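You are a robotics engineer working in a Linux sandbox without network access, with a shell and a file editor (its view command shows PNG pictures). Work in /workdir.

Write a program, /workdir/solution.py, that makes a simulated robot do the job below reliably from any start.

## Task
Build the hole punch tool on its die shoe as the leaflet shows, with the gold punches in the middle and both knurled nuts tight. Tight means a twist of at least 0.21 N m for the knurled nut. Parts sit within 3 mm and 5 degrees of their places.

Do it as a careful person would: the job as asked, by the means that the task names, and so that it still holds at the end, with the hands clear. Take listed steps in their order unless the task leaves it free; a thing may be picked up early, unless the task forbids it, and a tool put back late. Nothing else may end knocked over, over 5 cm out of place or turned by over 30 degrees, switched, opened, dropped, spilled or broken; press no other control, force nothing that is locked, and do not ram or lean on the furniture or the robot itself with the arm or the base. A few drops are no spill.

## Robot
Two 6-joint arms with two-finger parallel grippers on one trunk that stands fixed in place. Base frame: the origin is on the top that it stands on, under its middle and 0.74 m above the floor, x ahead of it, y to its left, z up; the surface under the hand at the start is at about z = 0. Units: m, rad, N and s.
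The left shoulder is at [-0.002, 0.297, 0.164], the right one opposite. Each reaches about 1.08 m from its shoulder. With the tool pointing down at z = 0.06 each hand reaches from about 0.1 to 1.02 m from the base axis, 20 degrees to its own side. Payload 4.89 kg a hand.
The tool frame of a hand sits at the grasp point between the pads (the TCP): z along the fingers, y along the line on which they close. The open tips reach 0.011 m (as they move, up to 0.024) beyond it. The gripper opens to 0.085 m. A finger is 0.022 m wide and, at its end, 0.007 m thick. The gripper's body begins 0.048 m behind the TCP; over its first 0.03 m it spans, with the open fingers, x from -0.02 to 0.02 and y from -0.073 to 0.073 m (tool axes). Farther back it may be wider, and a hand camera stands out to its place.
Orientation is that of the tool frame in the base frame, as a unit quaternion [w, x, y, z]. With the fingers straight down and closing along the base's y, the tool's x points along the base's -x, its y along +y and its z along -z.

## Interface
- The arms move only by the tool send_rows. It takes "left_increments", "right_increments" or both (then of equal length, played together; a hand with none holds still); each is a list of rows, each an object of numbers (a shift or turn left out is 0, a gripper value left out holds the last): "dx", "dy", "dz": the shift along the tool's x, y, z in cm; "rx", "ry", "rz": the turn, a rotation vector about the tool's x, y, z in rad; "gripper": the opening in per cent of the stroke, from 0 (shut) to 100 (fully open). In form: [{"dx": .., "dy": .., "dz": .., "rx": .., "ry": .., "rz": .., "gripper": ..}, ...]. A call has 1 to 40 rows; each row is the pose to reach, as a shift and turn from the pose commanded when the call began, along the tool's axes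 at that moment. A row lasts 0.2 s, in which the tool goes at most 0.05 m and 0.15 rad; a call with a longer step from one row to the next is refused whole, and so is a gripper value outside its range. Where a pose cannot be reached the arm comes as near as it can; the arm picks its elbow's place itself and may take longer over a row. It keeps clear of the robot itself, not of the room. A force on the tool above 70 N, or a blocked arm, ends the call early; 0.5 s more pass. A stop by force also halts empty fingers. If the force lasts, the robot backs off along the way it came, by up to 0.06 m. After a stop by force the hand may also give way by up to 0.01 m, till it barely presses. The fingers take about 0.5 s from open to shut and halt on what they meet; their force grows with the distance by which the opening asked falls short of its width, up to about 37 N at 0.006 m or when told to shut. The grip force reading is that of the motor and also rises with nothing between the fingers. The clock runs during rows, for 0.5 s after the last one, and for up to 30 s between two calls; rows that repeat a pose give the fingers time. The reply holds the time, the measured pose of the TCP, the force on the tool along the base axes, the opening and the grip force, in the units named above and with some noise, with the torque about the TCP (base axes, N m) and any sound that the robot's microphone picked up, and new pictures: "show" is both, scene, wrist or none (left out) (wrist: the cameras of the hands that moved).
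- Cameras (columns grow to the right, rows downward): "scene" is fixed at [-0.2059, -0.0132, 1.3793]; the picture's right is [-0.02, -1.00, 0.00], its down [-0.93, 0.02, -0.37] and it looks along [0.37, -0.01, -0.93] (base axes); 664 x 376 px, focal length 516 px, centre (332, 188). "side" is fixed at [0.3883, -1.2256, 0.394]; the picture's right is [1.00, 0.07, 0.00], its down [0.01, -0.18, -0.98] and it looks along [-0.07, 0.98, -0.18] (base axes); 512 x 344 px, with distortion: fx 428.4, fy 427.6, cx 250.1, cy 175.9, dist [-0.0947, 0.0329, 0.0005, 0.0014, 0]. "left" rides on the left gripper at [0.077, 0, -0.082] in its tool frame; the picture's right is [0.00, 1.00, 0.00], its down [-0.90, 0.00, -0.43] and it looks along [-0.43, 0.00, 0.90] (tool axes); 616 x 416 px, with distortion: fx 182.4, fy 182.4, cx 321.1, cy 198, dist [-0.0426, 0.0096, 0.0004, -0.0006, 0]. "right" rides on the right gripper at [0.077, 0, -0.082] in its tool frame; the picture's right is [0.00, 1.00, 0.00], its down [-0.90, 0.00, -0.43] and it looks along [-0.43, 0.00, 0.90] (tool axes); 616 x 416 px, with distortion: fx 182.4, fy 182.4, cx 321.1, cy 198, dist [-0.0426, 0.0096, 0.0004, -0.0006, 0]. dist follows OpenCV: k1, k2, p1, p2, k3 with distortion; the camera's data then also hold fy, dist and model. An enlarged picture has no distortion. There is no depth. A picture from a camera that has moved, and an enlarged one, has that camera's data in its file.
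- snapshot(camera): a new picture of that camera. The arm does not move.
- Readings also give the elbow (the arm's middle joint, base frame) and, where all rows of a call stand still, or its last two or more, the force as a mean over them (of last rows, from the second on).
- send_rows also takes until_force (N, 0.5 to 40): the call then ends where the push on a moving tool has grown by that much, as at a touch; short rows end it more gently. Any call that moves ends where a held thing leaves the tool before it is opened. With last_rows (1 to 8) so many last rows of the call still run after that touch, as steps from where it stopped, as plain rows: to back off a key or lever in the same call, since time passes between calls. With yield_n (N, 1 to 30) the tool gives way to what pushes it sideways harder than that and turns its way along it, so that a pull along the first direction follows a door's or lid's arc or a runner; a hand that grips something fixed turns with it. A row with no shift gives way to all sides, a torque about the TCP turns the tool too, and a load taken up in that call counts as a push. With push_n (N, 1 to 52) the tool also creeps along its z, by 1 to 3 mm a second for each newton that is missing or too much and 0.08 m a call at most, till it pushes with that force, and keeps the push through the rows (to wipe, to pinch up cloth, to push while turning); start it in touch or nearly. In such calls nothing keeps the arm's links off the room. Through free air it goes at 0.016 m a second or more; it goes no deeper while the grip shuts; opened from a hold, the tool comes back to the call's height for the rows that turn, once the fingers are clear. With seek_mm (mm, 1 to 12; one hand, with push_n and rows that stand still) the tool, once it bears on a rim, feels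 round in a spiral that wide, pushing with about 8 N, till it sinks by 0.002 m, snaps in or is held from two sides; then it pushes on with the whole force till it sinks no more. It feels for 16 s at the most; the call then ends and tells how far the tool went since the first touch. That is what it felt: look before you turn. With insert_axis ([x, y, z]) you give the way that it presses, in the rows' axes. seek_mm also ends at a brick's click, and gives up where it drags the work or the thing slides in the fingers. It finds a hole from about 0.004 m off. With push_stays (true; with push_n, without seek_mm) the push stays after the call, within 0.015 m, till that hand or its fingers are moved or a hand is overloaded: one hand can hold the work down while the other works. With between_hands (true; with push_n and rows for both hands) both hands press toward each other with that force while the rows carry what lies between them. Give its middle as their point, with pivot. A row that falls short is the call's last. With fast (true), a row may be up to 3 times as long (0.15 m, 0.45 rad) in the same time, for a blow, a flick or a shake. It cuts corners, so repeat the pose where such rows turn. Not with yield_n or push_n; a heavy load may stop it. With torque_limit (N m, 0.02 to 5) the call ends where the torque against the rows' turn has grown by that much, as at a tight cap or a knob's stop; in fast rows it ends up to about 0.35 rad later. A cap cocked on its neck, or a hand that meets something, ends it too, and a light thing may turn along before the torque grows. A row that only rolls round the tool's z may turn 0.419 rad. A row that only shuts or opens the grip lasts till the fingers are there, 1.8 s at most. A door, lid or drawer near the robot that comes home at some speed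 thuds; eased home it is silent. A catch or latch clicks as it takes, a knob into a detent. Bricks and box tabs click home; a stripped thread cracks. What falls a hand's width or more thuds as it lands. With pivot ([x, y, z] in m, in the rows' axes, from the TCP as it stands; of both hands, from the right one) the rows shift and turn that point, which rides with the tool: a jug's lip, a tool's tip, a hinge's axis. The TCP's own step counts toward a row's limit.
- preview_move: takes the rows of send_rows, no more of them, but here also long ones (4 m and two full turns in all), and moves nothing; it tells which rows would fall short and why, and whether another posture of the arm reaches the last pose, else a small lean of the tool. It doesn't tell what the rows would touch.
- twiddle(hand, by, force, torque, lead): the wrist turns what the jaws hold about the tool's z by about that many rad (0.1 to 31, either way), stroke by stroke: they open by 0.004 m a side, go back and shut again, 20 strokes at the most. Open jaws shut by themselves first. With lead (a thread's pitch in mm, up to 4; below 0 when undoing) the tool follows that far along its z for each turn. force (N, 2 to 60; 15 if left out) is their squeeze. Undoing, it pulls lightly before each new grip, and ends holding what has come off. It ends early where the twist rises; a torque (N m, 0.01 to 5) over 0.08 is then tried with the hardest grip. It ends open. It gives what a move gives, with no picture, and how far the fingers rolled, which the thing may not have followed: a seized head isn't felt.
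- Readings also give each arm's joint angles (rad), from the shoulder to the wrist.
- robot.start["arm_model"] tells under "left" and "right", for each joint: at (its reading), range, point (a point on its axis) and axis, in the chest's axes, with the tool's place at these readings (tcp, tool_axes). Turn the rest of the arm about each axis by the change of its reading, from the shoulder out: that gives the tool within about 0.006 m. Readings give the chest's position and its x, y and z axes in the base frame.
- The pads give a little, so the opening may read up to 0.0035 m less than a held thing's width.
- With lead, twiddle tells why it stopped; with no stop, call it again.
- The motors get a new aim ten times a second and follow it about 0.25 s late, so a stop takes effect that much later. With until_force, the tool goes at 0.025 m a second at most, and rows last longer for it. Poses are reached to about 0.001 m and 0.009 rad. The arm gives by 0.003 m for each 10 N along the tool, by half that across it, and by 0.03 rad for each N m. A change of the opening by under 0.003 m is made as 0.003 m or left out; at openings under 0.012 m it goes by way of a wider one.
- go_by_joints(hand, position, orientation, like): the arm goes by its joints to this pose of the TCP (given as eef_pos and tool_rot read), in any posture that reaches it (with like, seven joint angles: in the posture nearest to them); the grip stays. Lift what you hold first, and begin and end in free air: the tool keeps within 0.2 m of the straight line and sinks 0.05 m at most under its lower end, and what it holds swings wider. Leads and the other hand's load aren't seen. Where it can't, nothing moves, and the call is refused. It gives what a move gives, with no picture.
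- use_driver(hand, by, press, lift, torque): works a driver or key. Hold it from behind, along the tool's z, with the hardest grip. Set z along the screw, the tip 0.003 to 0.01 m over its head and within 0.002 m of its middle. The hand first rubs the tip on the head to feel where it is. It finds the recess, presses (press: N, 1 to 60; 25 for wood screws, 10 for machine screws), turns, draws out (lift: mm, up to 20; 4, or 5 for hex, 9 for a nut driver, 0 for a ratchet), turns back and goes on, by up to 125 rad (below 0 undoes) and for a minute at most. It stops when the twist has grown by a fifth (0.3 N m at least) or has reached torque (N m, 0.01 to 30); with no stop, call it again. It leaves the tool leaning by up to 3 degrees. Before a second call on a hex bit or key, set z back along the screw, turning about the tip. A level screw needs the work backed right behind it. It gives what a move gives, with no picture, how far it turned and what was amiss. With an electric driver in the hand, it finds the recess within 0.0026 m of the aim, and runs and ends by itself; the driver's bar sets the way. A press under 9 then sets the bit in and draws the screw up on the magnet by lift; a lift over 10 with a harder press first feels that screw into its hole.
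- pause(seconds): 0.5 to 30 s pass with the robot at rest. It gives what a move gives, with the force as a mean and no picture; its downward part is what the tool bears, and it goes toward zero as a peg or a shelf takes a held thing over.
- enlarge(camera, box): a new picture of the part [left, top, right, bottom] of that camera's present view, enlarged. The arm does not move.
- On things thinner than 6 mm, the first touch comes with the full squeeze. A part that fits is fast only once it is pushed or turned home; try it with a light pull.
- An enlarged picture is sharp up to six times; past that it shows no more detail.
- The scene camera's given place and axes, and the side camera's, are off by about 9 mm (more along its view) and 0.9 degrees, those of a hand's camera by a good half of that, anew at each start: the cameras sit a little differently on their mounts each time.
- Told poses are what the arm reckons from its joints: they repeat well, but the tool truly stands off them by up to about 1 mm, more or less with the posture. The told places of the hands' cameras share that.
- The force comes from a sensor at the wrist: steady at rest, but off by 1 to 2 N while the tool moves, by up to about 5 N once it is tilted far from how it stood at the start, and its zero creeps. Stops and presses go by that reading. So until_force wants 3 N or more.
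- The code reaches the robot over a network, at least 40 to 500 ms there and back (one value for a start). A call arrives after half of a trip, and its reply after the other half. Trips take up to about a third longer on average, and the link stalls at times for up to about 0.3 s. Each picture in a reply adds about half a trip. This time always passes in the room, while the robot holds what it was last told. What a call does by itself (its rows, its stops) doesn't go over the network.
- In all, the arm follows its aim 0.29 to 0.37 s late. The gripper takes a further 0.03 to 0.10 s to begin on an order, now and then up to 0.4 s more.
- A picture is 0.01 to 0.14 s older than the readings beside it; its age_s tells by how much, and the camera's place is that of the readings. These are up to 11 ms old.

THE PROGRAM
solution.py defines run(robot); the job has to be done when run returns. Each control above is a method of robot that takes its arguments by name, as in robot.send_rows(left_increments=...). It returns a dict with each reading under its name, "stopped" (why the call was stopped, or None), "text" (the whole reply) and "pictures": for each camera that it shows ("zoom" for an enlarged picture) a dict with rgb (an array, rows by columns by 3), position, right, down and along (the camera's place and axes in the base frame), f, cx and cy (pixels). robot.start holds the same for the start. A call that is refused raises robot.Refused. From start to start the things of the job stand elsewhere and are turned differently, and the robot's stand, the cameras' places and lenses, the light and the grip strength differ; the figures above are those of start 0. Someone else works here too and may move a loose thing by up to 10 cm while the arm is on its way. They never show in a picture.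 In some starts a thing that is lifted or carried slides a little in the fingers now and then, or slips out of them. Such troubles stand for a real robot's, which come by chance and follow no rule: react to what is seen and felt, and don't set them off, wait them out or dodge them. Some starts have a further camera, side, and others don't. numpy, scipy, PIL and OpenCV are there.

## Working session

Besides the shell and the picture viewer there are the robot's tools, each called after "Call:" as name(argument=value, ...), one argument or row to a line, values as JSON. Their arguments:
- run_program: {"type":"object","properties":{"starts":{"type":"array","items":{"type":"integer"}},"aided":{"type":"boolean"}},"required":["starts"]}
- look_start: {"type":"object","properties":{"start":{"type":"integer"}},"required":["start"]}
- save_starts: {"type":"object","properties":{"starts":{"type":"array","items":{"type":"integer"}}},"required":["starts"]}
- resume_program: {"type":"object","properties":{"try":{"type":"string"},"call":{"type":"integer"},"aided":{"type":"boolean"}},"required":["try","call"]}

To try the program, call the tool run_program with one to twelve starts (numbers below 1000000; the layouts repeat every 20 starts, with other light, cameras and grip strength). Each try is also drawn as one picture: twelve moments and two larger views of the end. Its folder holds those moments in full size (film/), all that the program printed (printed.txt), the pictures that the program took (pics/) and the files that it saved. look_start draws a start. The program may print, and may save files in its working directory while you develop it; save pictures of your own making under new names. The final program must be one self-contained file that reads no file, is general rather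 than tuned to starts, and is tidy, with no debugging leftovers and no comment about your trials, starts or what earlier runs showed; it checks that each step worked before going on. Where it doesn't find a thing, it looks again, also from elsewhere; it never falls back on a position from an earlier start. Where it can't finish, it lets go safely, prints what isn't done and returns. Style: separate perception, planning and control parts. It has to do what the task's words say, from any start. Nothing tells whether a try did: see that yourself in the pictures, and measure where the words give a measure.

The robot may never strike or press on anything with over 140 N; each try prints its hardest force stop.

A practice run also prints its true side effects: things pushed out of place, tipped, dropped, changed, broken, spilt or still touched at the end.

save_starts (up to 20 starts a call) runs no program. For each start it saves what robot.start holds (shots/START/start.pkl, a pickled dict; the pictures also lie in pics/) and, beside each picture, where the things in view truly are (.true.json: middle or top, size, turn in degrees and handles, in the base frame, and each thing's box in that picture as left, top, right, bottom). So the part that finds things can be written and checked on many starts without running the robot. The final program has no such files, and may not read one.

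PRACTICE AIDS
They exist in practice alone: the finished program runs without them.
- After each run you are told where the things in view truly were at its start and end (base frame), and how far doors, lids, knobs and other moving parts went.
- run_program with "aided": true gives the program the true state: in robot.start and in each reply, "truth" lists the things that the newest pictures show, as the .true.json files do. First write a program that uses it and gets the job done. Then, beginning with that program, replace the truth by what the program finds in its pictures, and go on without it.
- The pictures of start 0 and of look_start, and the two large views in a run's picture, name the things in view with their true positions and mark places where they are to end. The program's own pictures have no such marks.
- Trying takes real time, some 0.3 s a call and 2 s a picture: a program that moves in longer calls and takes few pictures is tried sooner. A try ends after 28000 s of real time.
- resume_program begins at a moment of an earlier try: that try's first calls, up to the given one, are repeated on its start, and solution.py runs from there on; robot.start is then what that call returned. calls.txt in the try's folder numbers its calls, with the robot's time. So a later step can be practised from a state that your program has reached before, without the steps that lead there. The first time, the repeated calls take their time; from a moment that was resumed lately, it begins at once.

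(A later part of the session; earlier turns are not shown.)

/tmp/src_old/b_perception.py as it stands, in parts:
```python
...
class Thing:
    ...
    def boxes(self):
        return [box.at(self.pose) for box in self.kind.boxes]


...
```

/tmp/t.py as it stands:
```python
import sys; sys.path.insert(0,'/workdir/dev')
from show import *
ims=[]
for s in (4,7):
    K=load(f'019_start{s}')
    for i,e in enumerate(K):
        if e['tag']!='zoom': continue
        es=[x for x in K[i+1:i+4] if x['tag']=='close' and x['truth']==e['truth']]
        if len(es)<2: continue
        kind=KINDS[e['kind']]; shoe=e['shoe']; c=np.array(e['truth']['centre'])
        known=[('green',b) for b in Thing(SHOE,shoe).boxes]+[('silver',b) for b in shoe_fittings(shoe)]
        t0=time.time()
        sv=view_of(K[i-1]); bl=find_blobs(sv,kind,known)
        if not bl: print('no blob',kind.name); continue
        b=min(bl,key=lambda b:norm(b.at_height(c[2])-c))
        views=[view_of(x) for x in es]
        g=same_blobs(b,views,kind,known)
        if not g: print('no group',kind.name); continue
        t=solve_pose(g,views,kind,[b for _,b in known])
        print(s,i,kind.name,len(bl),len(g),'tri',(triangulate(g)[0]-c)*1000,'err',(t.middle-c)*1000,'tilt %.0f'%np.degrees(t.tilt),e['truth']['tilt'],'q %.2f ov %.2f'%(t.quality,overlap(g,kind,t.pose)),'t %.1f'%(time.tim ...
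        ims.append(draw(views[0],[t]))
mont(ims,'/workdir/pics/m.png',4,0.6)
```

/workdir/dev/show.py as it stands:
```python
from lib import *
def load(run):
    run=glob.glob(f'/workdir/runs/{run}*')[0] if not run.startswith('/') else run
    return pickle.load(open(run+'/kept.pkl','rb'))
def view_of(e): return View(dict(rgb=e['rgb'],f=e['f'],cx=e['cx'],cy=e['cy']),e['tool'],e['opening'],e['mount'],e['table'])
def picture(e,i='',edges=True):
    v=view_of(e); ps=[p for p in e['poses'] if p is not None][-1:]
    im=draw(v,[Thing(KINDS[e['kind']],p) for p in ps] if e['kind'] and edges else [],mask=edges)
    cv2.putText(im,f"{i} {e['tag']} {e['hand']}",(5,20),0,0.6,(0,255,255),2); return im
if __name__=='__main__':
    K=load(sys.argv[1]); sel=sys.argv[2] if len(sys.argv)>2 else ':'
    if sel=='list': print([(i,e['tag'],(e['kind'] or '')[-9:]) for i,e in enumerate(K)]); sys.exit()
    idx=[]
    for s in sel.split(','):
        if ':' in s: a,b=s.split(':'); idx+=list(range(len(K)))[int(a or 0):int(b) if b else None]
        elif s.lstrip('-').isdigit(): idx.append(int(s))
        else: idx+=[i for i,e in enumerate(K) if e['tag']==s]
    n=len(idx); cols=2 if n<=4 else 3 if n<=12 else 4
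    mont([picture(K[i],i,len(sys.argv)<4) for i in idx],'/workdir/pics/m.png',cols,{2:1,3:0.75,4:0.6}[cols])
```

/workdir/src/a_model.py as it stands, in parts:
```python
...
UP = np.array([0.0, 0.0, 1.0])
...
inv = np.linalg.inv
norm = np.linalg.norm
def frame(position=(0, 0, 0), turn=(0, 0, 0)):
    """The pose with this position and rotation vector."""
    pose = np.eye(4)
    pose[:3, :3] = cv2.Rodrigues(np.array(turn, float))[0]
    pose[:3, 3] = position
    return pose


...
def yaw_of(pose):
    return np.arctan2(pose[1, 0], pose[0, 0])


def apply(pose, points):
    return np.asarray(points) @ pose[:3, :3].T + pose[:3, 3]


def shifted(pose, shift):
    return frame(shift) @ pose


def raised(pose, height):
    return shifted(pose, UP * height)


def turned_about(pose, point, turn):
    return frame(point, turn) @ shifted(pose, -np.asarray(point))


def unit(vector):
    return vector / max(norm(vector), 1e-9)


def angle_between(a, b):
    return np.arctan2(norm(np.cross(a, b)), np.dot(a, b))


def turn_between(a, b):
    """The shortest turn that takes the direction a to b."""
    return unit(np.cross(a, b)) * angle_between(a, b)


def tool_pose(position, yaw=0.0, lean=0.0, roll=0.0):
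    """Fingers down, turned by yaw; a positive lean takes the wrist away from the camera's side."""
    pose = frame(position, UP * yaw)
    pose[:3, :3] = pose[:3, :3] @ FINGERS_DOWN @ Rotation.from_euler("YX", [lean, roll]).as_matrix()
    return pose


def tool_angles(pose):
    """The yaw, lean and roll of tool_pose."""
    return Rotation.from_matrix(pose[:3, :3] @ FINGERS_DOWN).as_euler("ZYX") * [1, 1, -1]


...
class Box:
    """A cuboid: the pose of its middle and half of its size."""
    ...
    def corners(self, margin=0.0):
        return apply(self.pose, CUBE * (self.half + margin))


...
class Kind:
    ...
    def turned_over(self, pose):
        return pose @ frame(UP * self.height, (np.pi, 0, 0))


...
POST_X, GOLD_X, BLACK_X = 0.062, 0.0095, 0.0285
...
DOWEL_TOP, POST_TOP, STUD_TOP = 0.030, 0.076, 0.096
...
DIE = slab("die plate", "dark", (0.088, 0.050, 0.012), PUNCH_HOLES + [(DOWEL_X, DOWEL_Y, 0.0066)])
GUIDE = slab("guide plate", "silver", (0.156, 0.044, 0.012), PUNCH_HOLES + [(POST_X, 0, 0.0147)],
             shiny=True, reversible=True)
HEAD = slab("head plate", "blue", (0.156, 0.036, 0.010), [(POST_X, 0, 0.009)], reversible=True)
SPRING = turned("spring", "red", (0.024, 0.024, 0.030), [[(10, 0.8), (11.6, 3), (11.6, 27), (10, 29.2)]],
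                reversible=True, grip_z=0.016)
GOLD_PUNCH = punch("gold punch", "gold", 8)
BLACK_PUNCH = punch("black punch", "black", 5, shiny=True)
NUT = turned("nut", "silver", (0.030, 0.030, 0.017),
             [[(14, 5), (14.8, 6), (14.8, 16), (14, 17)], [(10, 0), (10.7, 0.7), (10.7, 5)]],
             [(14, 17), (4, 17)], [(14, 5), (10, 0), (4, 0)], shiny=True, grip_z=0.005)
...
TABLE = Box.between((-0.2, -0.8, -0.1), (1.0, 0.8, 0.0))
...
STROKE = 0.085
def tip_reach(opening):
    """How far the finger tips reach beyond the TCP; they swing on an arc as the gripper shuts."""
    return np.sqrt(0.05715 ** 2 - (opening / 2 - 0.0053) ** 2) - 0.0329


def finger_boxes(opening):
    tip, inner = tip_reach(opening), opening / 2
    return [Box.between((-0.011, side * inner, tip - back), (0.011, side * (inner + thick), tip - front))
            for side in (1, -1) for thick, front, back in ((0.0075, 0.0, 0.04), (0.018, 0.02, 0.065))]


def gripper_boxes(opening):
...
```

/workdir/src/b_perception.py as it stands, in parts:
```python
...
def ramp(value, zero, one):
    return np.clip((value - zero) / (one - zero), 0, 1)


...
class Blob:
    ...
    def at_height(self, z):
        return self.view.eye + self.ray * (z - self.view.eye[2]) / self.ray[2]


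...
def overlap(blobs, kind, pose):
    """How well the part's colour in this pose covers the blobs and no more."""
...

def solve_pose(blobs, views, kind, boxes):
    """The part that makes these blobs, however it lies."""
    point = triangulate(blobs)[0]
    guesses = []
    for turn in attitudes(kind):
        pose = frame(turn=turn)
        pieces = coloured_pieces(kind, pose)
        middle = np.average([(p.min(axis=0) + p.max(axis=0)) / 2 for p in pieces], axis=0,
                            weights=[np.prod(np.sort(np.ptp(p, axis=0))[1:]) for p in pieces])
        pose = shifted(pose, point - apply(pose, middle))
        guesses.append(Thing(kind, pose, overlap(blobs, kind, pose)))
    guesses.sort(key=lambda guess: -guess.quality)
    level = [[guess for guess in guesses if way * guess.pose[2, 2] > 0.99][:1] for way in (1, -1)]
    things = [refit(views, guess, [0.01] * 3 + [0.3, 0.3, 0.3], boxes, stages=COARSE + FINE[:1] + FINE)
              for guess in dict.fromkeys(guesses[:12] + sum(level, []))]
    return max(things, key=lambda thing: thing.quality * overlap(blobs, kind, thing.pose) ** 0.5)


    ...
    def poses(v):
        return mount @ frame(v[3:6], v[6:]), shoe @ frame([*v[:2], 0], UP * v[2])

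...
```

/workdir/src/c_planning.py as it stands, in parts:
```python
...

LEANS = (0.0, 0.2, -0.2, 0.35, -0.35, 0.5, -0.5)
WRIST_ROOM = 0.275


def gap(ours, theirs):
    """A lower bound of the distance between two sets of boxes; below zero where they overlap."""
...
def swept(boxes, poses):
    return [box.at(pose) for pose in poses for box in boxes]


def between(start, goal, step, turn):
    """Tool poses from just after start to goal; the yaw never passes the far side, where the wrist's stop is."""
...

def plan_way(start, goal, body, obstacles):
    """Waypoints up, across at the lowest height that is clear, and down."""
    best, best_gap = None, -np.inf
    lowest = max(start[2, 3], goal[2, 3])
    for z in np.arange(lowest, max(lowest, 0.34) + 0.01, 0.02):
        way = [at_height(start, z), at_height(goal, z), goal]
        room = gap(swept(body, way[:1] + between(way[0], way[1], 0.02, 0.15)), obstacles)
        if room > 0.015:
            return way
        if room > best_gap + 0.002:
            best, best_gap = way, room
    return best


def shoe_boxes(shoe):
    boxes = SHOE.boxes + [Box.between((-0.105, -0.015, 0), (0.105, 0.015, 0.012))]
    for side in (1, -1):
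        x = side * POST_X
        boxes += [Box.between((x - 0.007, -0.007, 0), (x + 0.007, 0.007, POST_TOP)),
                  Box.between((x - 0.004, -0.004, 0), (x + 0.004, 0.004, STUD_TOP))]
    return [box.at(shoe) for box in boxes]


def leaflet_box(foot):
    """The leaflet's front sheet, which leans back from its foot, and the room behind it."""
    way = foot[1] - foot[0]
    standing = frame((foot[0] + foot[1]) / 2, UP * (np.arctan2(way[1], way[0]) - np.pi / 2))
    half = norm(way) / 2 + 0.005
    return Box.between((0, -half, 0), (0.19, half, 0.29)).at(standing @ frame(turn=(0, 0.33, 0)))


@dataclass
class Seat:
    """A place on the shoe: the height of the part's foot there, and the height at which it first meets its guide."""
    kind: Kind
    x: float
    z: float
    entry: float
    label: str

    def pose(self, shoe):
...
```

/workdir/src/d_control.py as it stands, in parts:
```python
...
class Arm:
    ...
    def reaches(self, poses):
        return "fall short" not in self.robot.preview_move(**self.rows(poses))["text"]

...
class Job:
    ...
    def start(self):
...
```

```bash
cd /workdir && python3 - <<'E'
s=open('/workdir/src/b_perception.py').read()
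a=s.index('def solve_pose(')
s=s[:a]+'''def height_above(thing, boxes):
    """How far a thing is above the table and the level boxes under it; below zero if it would be sunk in."""
    points = thing.points
    floor = np.zeros(len(points))
    for box in boxes:
        top = box.corners()[:, 2].max()
        if box.pose[2, 2] > 0.99 and top < thing.middle[2]:
            over = np.all(abs(apply(inv(box.pose), points)[:, :2]) < box.half[:2] - 0.0015, axis=1)
            floor[over] = np.maximum(floor[over], top)
    return np.min(points[:, 2] - floor)


def settled(thing, boxes):
    """The thing with the small errors of tilt and height taken out that its resting on a level face rules out."""
    pose = thing.pose
    if thing.kind.reversible and pose[2, 2] < 0:
        pose = thing.kind.turned_over(pose)
    level = turn_between(pose[:3, 2], UP * np.sign(pose[2, 2]))
    if norm(level) < (0.09 if thing.kind.round else 0.025):
        pose = turned_about(pose, thing.middle, level)
    height = height_above(Thing(thing.kind, pose), boxes)
    return Thing(thing.kind, raised(pose, -height if abs(height) < 0.003 else 0), thing.quality)


'''+s[a:]
s=s.replace('''    return max(things, key=lambda thing: thing.quality * overlap(blobs, kind, thing.pose) ** 0.5)
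''','''    for thing in things:
        thing.quality *= ramp(height_above(thing, boxes), -0.008, -0.0015)
    return settled(max(things, key=lambda thing: thing.quality * overlap(blobs, kind, thing.pose) ** 0.5), boxes)
''')
open('/workdir/src/b_perception.py','w').write(s)

s=open('/workdir/src/c_planning.py').read()
head=s[:s.index('def plan_way(')]
head=head.replace('''LEANS = (0.0, 0.2, -0.2, 0.35, -0.35, 0.5, -0.5)
WRIST_ROOM = 0.275
''','''LEANS = (0.0, 0.2, -0.2, 0.35, -0.35, 0.5, -0.5, 0.65, -0.65, 0.8, -0.8, 0.95)
MOST_TILT = 1.0
WRIST_ROOM = 0.275
HOVER = 0.06
''')
s=head+'''def plan_way(start, goal, body, obstacles):
    """Waypoints up, across at the lowest height that is clear, and down."""
    best, best_gap = None, -np.inf
    lowest = max(start[2, 3], goal[2, 3])
    for z in np.arange(lowest, max(lowest, 0.34) + 0.005, 0.01):
        way = [at_height(start, z), at_height(goal, z), goal]
        room = gap(swept(body, way[:1] + between(way[0], way[1], 0.02, 0.15)), obstacles)
        if room > 0.011:
            return way
        if room > best_gap + 0.002:
            best, best_gap = way, room
    return best


def room_to_lower(body, tool, obstacles):
    return gap(swept(body, [raised(tool, height) for height in (0, HOVER / 3, HOVER)]), obstacles)


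@dataclass(eq=False)
class Seat:
    """A place on the shoe: the height of the part's foot there, and the height at which it first meets its guide."""
    label: str
    kind: Kind
    x: float
    z: float
    entry: float

    def thing(self, shoe):
        return Thing(self.kind, shoe @ frame((self.x, 0, self.z)))

    def holds(self, thing, shoe):
        """Whether the thing is on this seat; a nut also counts while it is only on its stud."""
        offset = inv(self.thing(shoe).pose) @ thing.pose
        highest = self.entry - self.z + 0.002 if self.kind is NUT else 0.0025
        return (thing.kind is self.kind and norm(offset[:2, 3]) < 0.0028 and -0.004 < offset[2, 3] < highest
                and thing.tilt < 0.05 and (self.kind.round or abs(np.sin(yaw_of(offset))) < 0.04))


def assembly_order():
    def pair(kind, x, z, entry):
        return [Seat(f"{side} {kind.name}", kind, way * x, z, entry) for side, way in (("right", 1), ("left", -1))]

    return [Seat(DIE.name, DIE, 0, 0.020, DOWEL_TOP), *pair(SPRING, POST_X, 0.020, STUD_TOP),
            Seat(GUIDE.name, GUIDE, 0, 0.050, STUD_TOP), *pair(GOLD_PUNCH, GOLD_X, 0.036, 0.062),
            *pair(BLACK_PUNCH, BLACK_X, 0.036, 0.062), Seat(HEAD.name, HEAD, 0, POST_TOP, STUD_TOP),
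            *pair(NUT, POST_X, 0.086, STUD_TOP)]


@dataclass
class Grasp:
    """The tool's pose on a part, the part's pose in the tool's frame, and the finger openings on and round it."""
    kind: Kind
    tool: np.ndarray
    held: np.ndarray
    width: float
    opening: float

    @property
    def tilt(self):
        """How far the tool leans when the part is upright."""
        return angle_between(self.held[:3, 2], -UP)

    def tool_for(self, place):
        return place @ inv(self.held)

    def turned_to(self, place, yaw, step=1e-9):
        """The place, turned about the vertical by whole steps, so that the tool's yaw is nearest to this one."""
        spin = step * np.round((yaw - tool_angles(self.tool_for(place))[0]) / step)
        return turned_about(place, Thing(self.kind, place).middle, UP * spin)


@dataclass
class Move:
    """A part's way from a grasp to a place, which is on a seat or else on the table."""
    grasp: Grasp
    place: np.ndarray
    seat: Seat = None


def pinches(thing):
    """The ways to close the fingers on a part: the point between them, their direction and the width there."""
    kind, (along, across, axis) = thing.kind, thing.pose[:3, :3].T
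    upright = thing.tilt < 0.1
    middle = apply(thing.pose, UP * (kind.grip_z + kind.height) / 2 if upright else kind.boxes[0].pose[:3, 3])
    if kind.round:
        first = unit(np.cross(UP, axis)) if np.sin(thing.tilt) > 0.05 else unit(np.cross(axis, [1.0, 0, 0]))
        ways = [(middle, apply(frame(turn=axis * spin), first), kind.size[1]) for spin in np.arange(12) * np.pi / 12]
        ways.append((thing.middle, axis, kind.height))
    else:
        ways = [(middle + along * aside * kind.size[0], across, kind.size[1]) for aside in (0, 0.15, -0.15)]
    return [(point, sign * way, width) for point, way, width in ways for sign in (1, -1) if abs(way[2]) < 0.6]


def grasp_pose(point, way, width, lean, depth):
    """The tool with its fingers closing along way, and the lowest corner of their tips at a depth under the point."""
    down = unit(way[2] * way - UP)
    pose = frame(point)
    pose[:3, :3] = np.c_[np.cross(way, down), way, down]
    aside = 0.008 * np.clip(lean / 0.8, -1, 1)
    bite = (depth - (0.011 - abs(aside)) * abs(np.sin(lean))) / np.cos(lean)
    return pose @ frame(turn=(0, lean, 0)) @ frame((aside, 0, bite - tip_reach(width)))


class Planner:
    """Plans for one arm among obstacles; reaches(poses) tells whether the arm can go through these poses."""

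    def __init__(self, base, obstacles, reaches):
        self.base, self.obstacles, self.reaches = base, obstacles + [TABLE], reaches
        self.side = np.sign(base[1])
        self.yaws = -self.side * np.radians([90, 45, 135, 0, -45, -90])

    def strain(self, tool):
        """How awkward a pose is for the arm; 10 or more if it is out of its range."""
        yaw, lean, roll = tool_angles(tool)
        cramped = max(0, WRIST_ROOM - norm(apply(tool, (0, 0, -0.25))[:2] - self.base[:2]))
        beyond = not -1.9 < -self.side * yaw < 2.7
        return 4 * abs(lean) + 8 * abs(roll) + 0.2 * abs(yaw + self.side * np.pi / 2) + 100 * cramped + 10 * beyond

    def grasps(self, thing):
        """The grasps that keep clear, the best first."""
        kind, options = thing.kind, []
        floor = thing.points[:, 2].min() + (kind.grip_z if thing.tilt < 0.1 else 0.002)
        for (point, way, width), lean in itertools.product(pinches(thing), LEANS):
            deepest = min(point[2] - floor, 0.009 if kind.round or abs(thing.pose[2, 2]) < 0.6 else 0.005)
            off_middle = 0 if kind.round else 40 * norm(point - thing.middle)
            for depth, spare in itertools.product((deepest, deepest - 0.003), (0.024, 0.012, 0.006)):
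                tool = grasp_pose(point, way, width, lean, depth)
                cost = self.strain(tool) + off_middle + 600 * (deepest - depth) + (0.006 / spare) ** 2 * 1.5
                options.append((cost, (id(way), lean), tool, width, min(width + spare, STROKE)))
        taken = set()
        for cost, key, tool, width, opening in sorted(options, key=lambda option: option[0]):
            if cost < 10 and key not in taken and room_to_lower(
                    gripper_boxes(opening) + finger_boxes(width), tool, self.obstacles) > 0.0012:
                taken.add(key)
                held = inv(tool) @ thing.pose
                yield Grasp(kind, tool, kind.turned_over(held) if kind.reversible and held[2, 2] > 0 else held,
                            width, opening)

    def can_release(self, grasp, place):
        tool = grasp.tool_for(place)
        body = gripper_boxes(grasp.width + 0.004) + finger_boxes(grasp.width)
        return self.strain(tool) < 10 and room_to_lower(body, tool, self.obstacles) > -0.0005

    def seat_places(self, grasp, seat, shoe):
        """Places on the seat; a round part that a leaning tool can't bring quite home falls the rest of the way."""
        kind = grasp.kind
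        if grasp.tilt > (0.02 if kind is NUT else MOST_TILT):
            return
        for short in (0, 0.006, 0.012) if kind.round and grasp.tilt > 0.4 else (0,):
            for yaw in self.yaws if kind.round else self.yaws[::5]:
                place = grasp.turned_to(raised(seat.thing(shoe).pose, short), yaw, 1e-9 if kind.round else np.pi)
                if self.can_release(grasp, place):
                    yield place

    def free_spots(self, kind):
        """A few places on the table with room round them, those that suit the arm first."""
        reach = 0.03 + max(kind.size) / 2
        room = [Box.between((-reach, -reach, 0.002), (reach, reach, 0.15))]
        spots = sorted(itertools.product(np.arange(0.16, 0.5, 0.02), np.arange(-0.44, 0.45, 0.02)),
                       key=lambda spot: np.hypot(spot[0] - 0.33, spot[1] - self.side * 0.15))
        found = []
        for spot in (np.array([x, y, 0]) for x, y in spots):
            if all(norm(spot - other) > 0.05 for other in found) and gap(swept(room, [frame(spot)]), self.obstacles) > 0:
                found.append(spot)
        return found[:6]

    def table_places(self, grasp, upright, spots):
        """Places on the table with the part upright, or else on its side or end."""
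        kind, to_wrist = grasp.kind, -grasp.held[2, :3]
        up = UP if upright else to_wrist * ([1, 1, 0] if kind.round else [1, 0, 0])
        if norm(up) < 0.1 or angle_between(up, to_wrist) > MOST_TILT:
            return
        pose = tool_pose((0, 0, 0)) @ grasp.held
        thing = Thing(kind, frame(turn=turn_between(pose[:3, :3] @ up, UP)) @ pose)
        foot = np.r_[thing.middle[:2], thing.points[:, 2].min()]
        for spot, yaw in itertools.product(spots, self.yaws):
            place = grasp.turned_to(shifted(thing.pose, spot - foot), yaw)
            if self.can_release(grasp, place):
                yield place

    def leads_on(self, thing):
        """Whether the thing could be picked up from there in a grasp that is of use."""
        limit = 0.02 if thing.tilt < 0.1 else 0.85
        useful = (grasp for grasp in self.grasps(thing) if grasp.tilt < limit)
        return any(self.reaches([grasp.tool]) for grasp in itertools.islice(useful, 2))

    def move(self, thing, seat, shoe):
        """The move that brings a part onto its seat or, failing that, into a better position on the table."""
        kind, (direct, indirect) = thing.kind, itertools.tee(g for g in self.grasps(thing) if self.reaches([g.tool]))
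        for grasp in itertools.islice(direct, 1 if kind is NUT else 24):
            for place in itertools.islice(self.seat_places(grasp, seat, shoe), 3):
                if self.reaches([grasp.tool, grasp.tool_for(place)]):
                    return Move(grasp, place, seat)
        spots, stands = self.free_spots(kind), kind.height < 2 * kind.size[1]
        for upright, grasps in zip((True, False), itertools.tee(itertools.islice(indirect, 24))):
            for grasp in grasps if stands or not upright else ():
                for place in itertools.islice(self.table_places(grasp, upright, spots), 12):
                    if self.reaches([grasp.tool, grasp.tool_for(place)]) and self.leads_on(Thing(kind, place)):
                        return Move(grasp, place)
        return None

    def put_aside(self, grasp):
        """A place on the table for a part that is in the hand."""
        spots = self.free_spots(grasp.kind)
        places = itertools.chain(*(self.table_places(grasp, upright, spots) for upright in (True, False)))
        return next((place for place in places if self.reaches([grasp.tool_for(place)])), None)

    def viewpoints(self, point, mount):
        """Up to three tool poses from which the camera sees the point from different sides."""
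        found = []
        for bearing in np.radians([0, 120, 240, 60, 180, 300]):
            eye = np.array([point[0] + 0.10 * np.cos(bearing), point[1] + 0.10 * np.sin(bearing), 0.25])
            for yaw in self.yaws:
                tool = tool_pose((0, 0, 0), yaw)
                tool = shifted(tool, eye - (tool @ mount)[:3, 3])
                x, y, z = apply(inv(tool @ mount), [*point[:2], 0.02])
                if (-0.65 < y / z < 0.1 and abs(x / z) < 0.8 and self.strain(tool) < 2
                        and room_to_lower(gripper_boxes(STROKE), tool, self.obstacles) > 0.015 and self.reaches([tool])):
                    found.append(tool)
                    break
            if len(found) == 3:
                break
        return found


'''
open('/workdir/src/c_planning.py','w').write(s)
E
python3 /tmp/t.py; python3 - <<'E'
import pickle,numpy as np
d=pickle.load(open('/workdir/shots/0/start.pkl','rb'))
m=d['arm_model']['right']
for k,v in m.items(): print(k,np.round(v,3).tolist() if not isinstance(v,str) else v)
E
```

```text
4 10 spring 2 3 tri [-0.59 -0.24  3.65] err [-0.87 -0.13  2.91] tilt 0 0 q 0.95 ov 0.96 t 0.5
4 19 spring 2 3 tri [-1.   -0.72  3.93] err [-1.04 -0.47  2.44] tilt 0 0 q 0.94 ov 0.95 t 0.5
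4 29 gold punch 2 3 tri [-0.19  0.57 11.91] err [-0.08  0.58  1.24] tilt 0 0 q 0.88 ov 0.81 t 0.6
4 38 gold punch 2 3 tri [ 0.25 -0.11 14.29] err [ 0.27 -0.15  1.36] tilt 0 0 q 0.65 ov 0.77 t 0.6
4 50 nut 2 3 tri [-0.15 -0.36  2.38] err [ 0.14 -0.04 -0.5 ] tilt 180 180 q 0.67 ov 0.96 t 0.7
4 59 nut 2 3 tri [-0.45 -0.2   7.25] err [ 0.   -0.34 -0.5 ] tilt 0 0 q 0.88 ov 0.94 t 0.7
7 10 spring 2 3 tri [-0.34 -0.25  0.76] err [-0.45 -0.11  1.04] tilt 88 90 q 0.83 ov 0.93 t 0.5
7 19 spring 2 3 tri [-0.77  0.89  1.54] err [-0.19  1.06  1.11] tilt 87 90 q 0.71 ov 0.92 t 0.6
7 35 gold punch 1 2 tri [-3.31 -0.35  1.03] err [-0.42  0.26  0.42] tilt 83 83 q 0.92 ov 0.84 t 0.7
7 45 black punch 5 3 tri [-1.14  0.22 -3.25] err [-0.89  0.15  0.  ] tilt 180 180 q 0.72 ov 0.80 t 0.6
at [-0.053, -0.071, 0.0, 1.539, 1.469, 1.571, -0.052]
range [[-2.967, 2.967], [-1.658, 1.955], [0.0, 0.0], [0.035, 2.862], [-1.152, 4.765], [-2.967, 2.967], [-3.054, 3.054]]
point [[0.06, -0.42, 0.0], [0.067, -0.282, 0.0], [0.067, -0.282, 0.0], [0.03, -0.411, 0.424], [0.42, -0.432, 0.464], [0.426, -0.305, 0.464], [0.526, -0.311, 0.364]]
axis [[0.0, 0.0, 1.0], [0.053, 0.999, 0.0], [0.0, 0.0, 0.0], [0.053, 0.999, 0.0], [-0.053, -0.999, 0.0], [-0.999, 0.053, -0.001], [0.001, -0.0, -1.0]]Traceback (most recent call last):
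  File "<stdin>", line 4, in <module>
    return _wrapfunc(a, 'round', decimals=decimals, out=out)
    return _wrapit(obj, method, *args, **kwds)
    result = getattr(arr, method)(*args, **kwds)
numpy._core._exceptions._UFuncOutputCastingError: Cannot cast ufunc 'multiply' output from dtype('float64') to dtype('bool') with casting rule 'same_kind'
```

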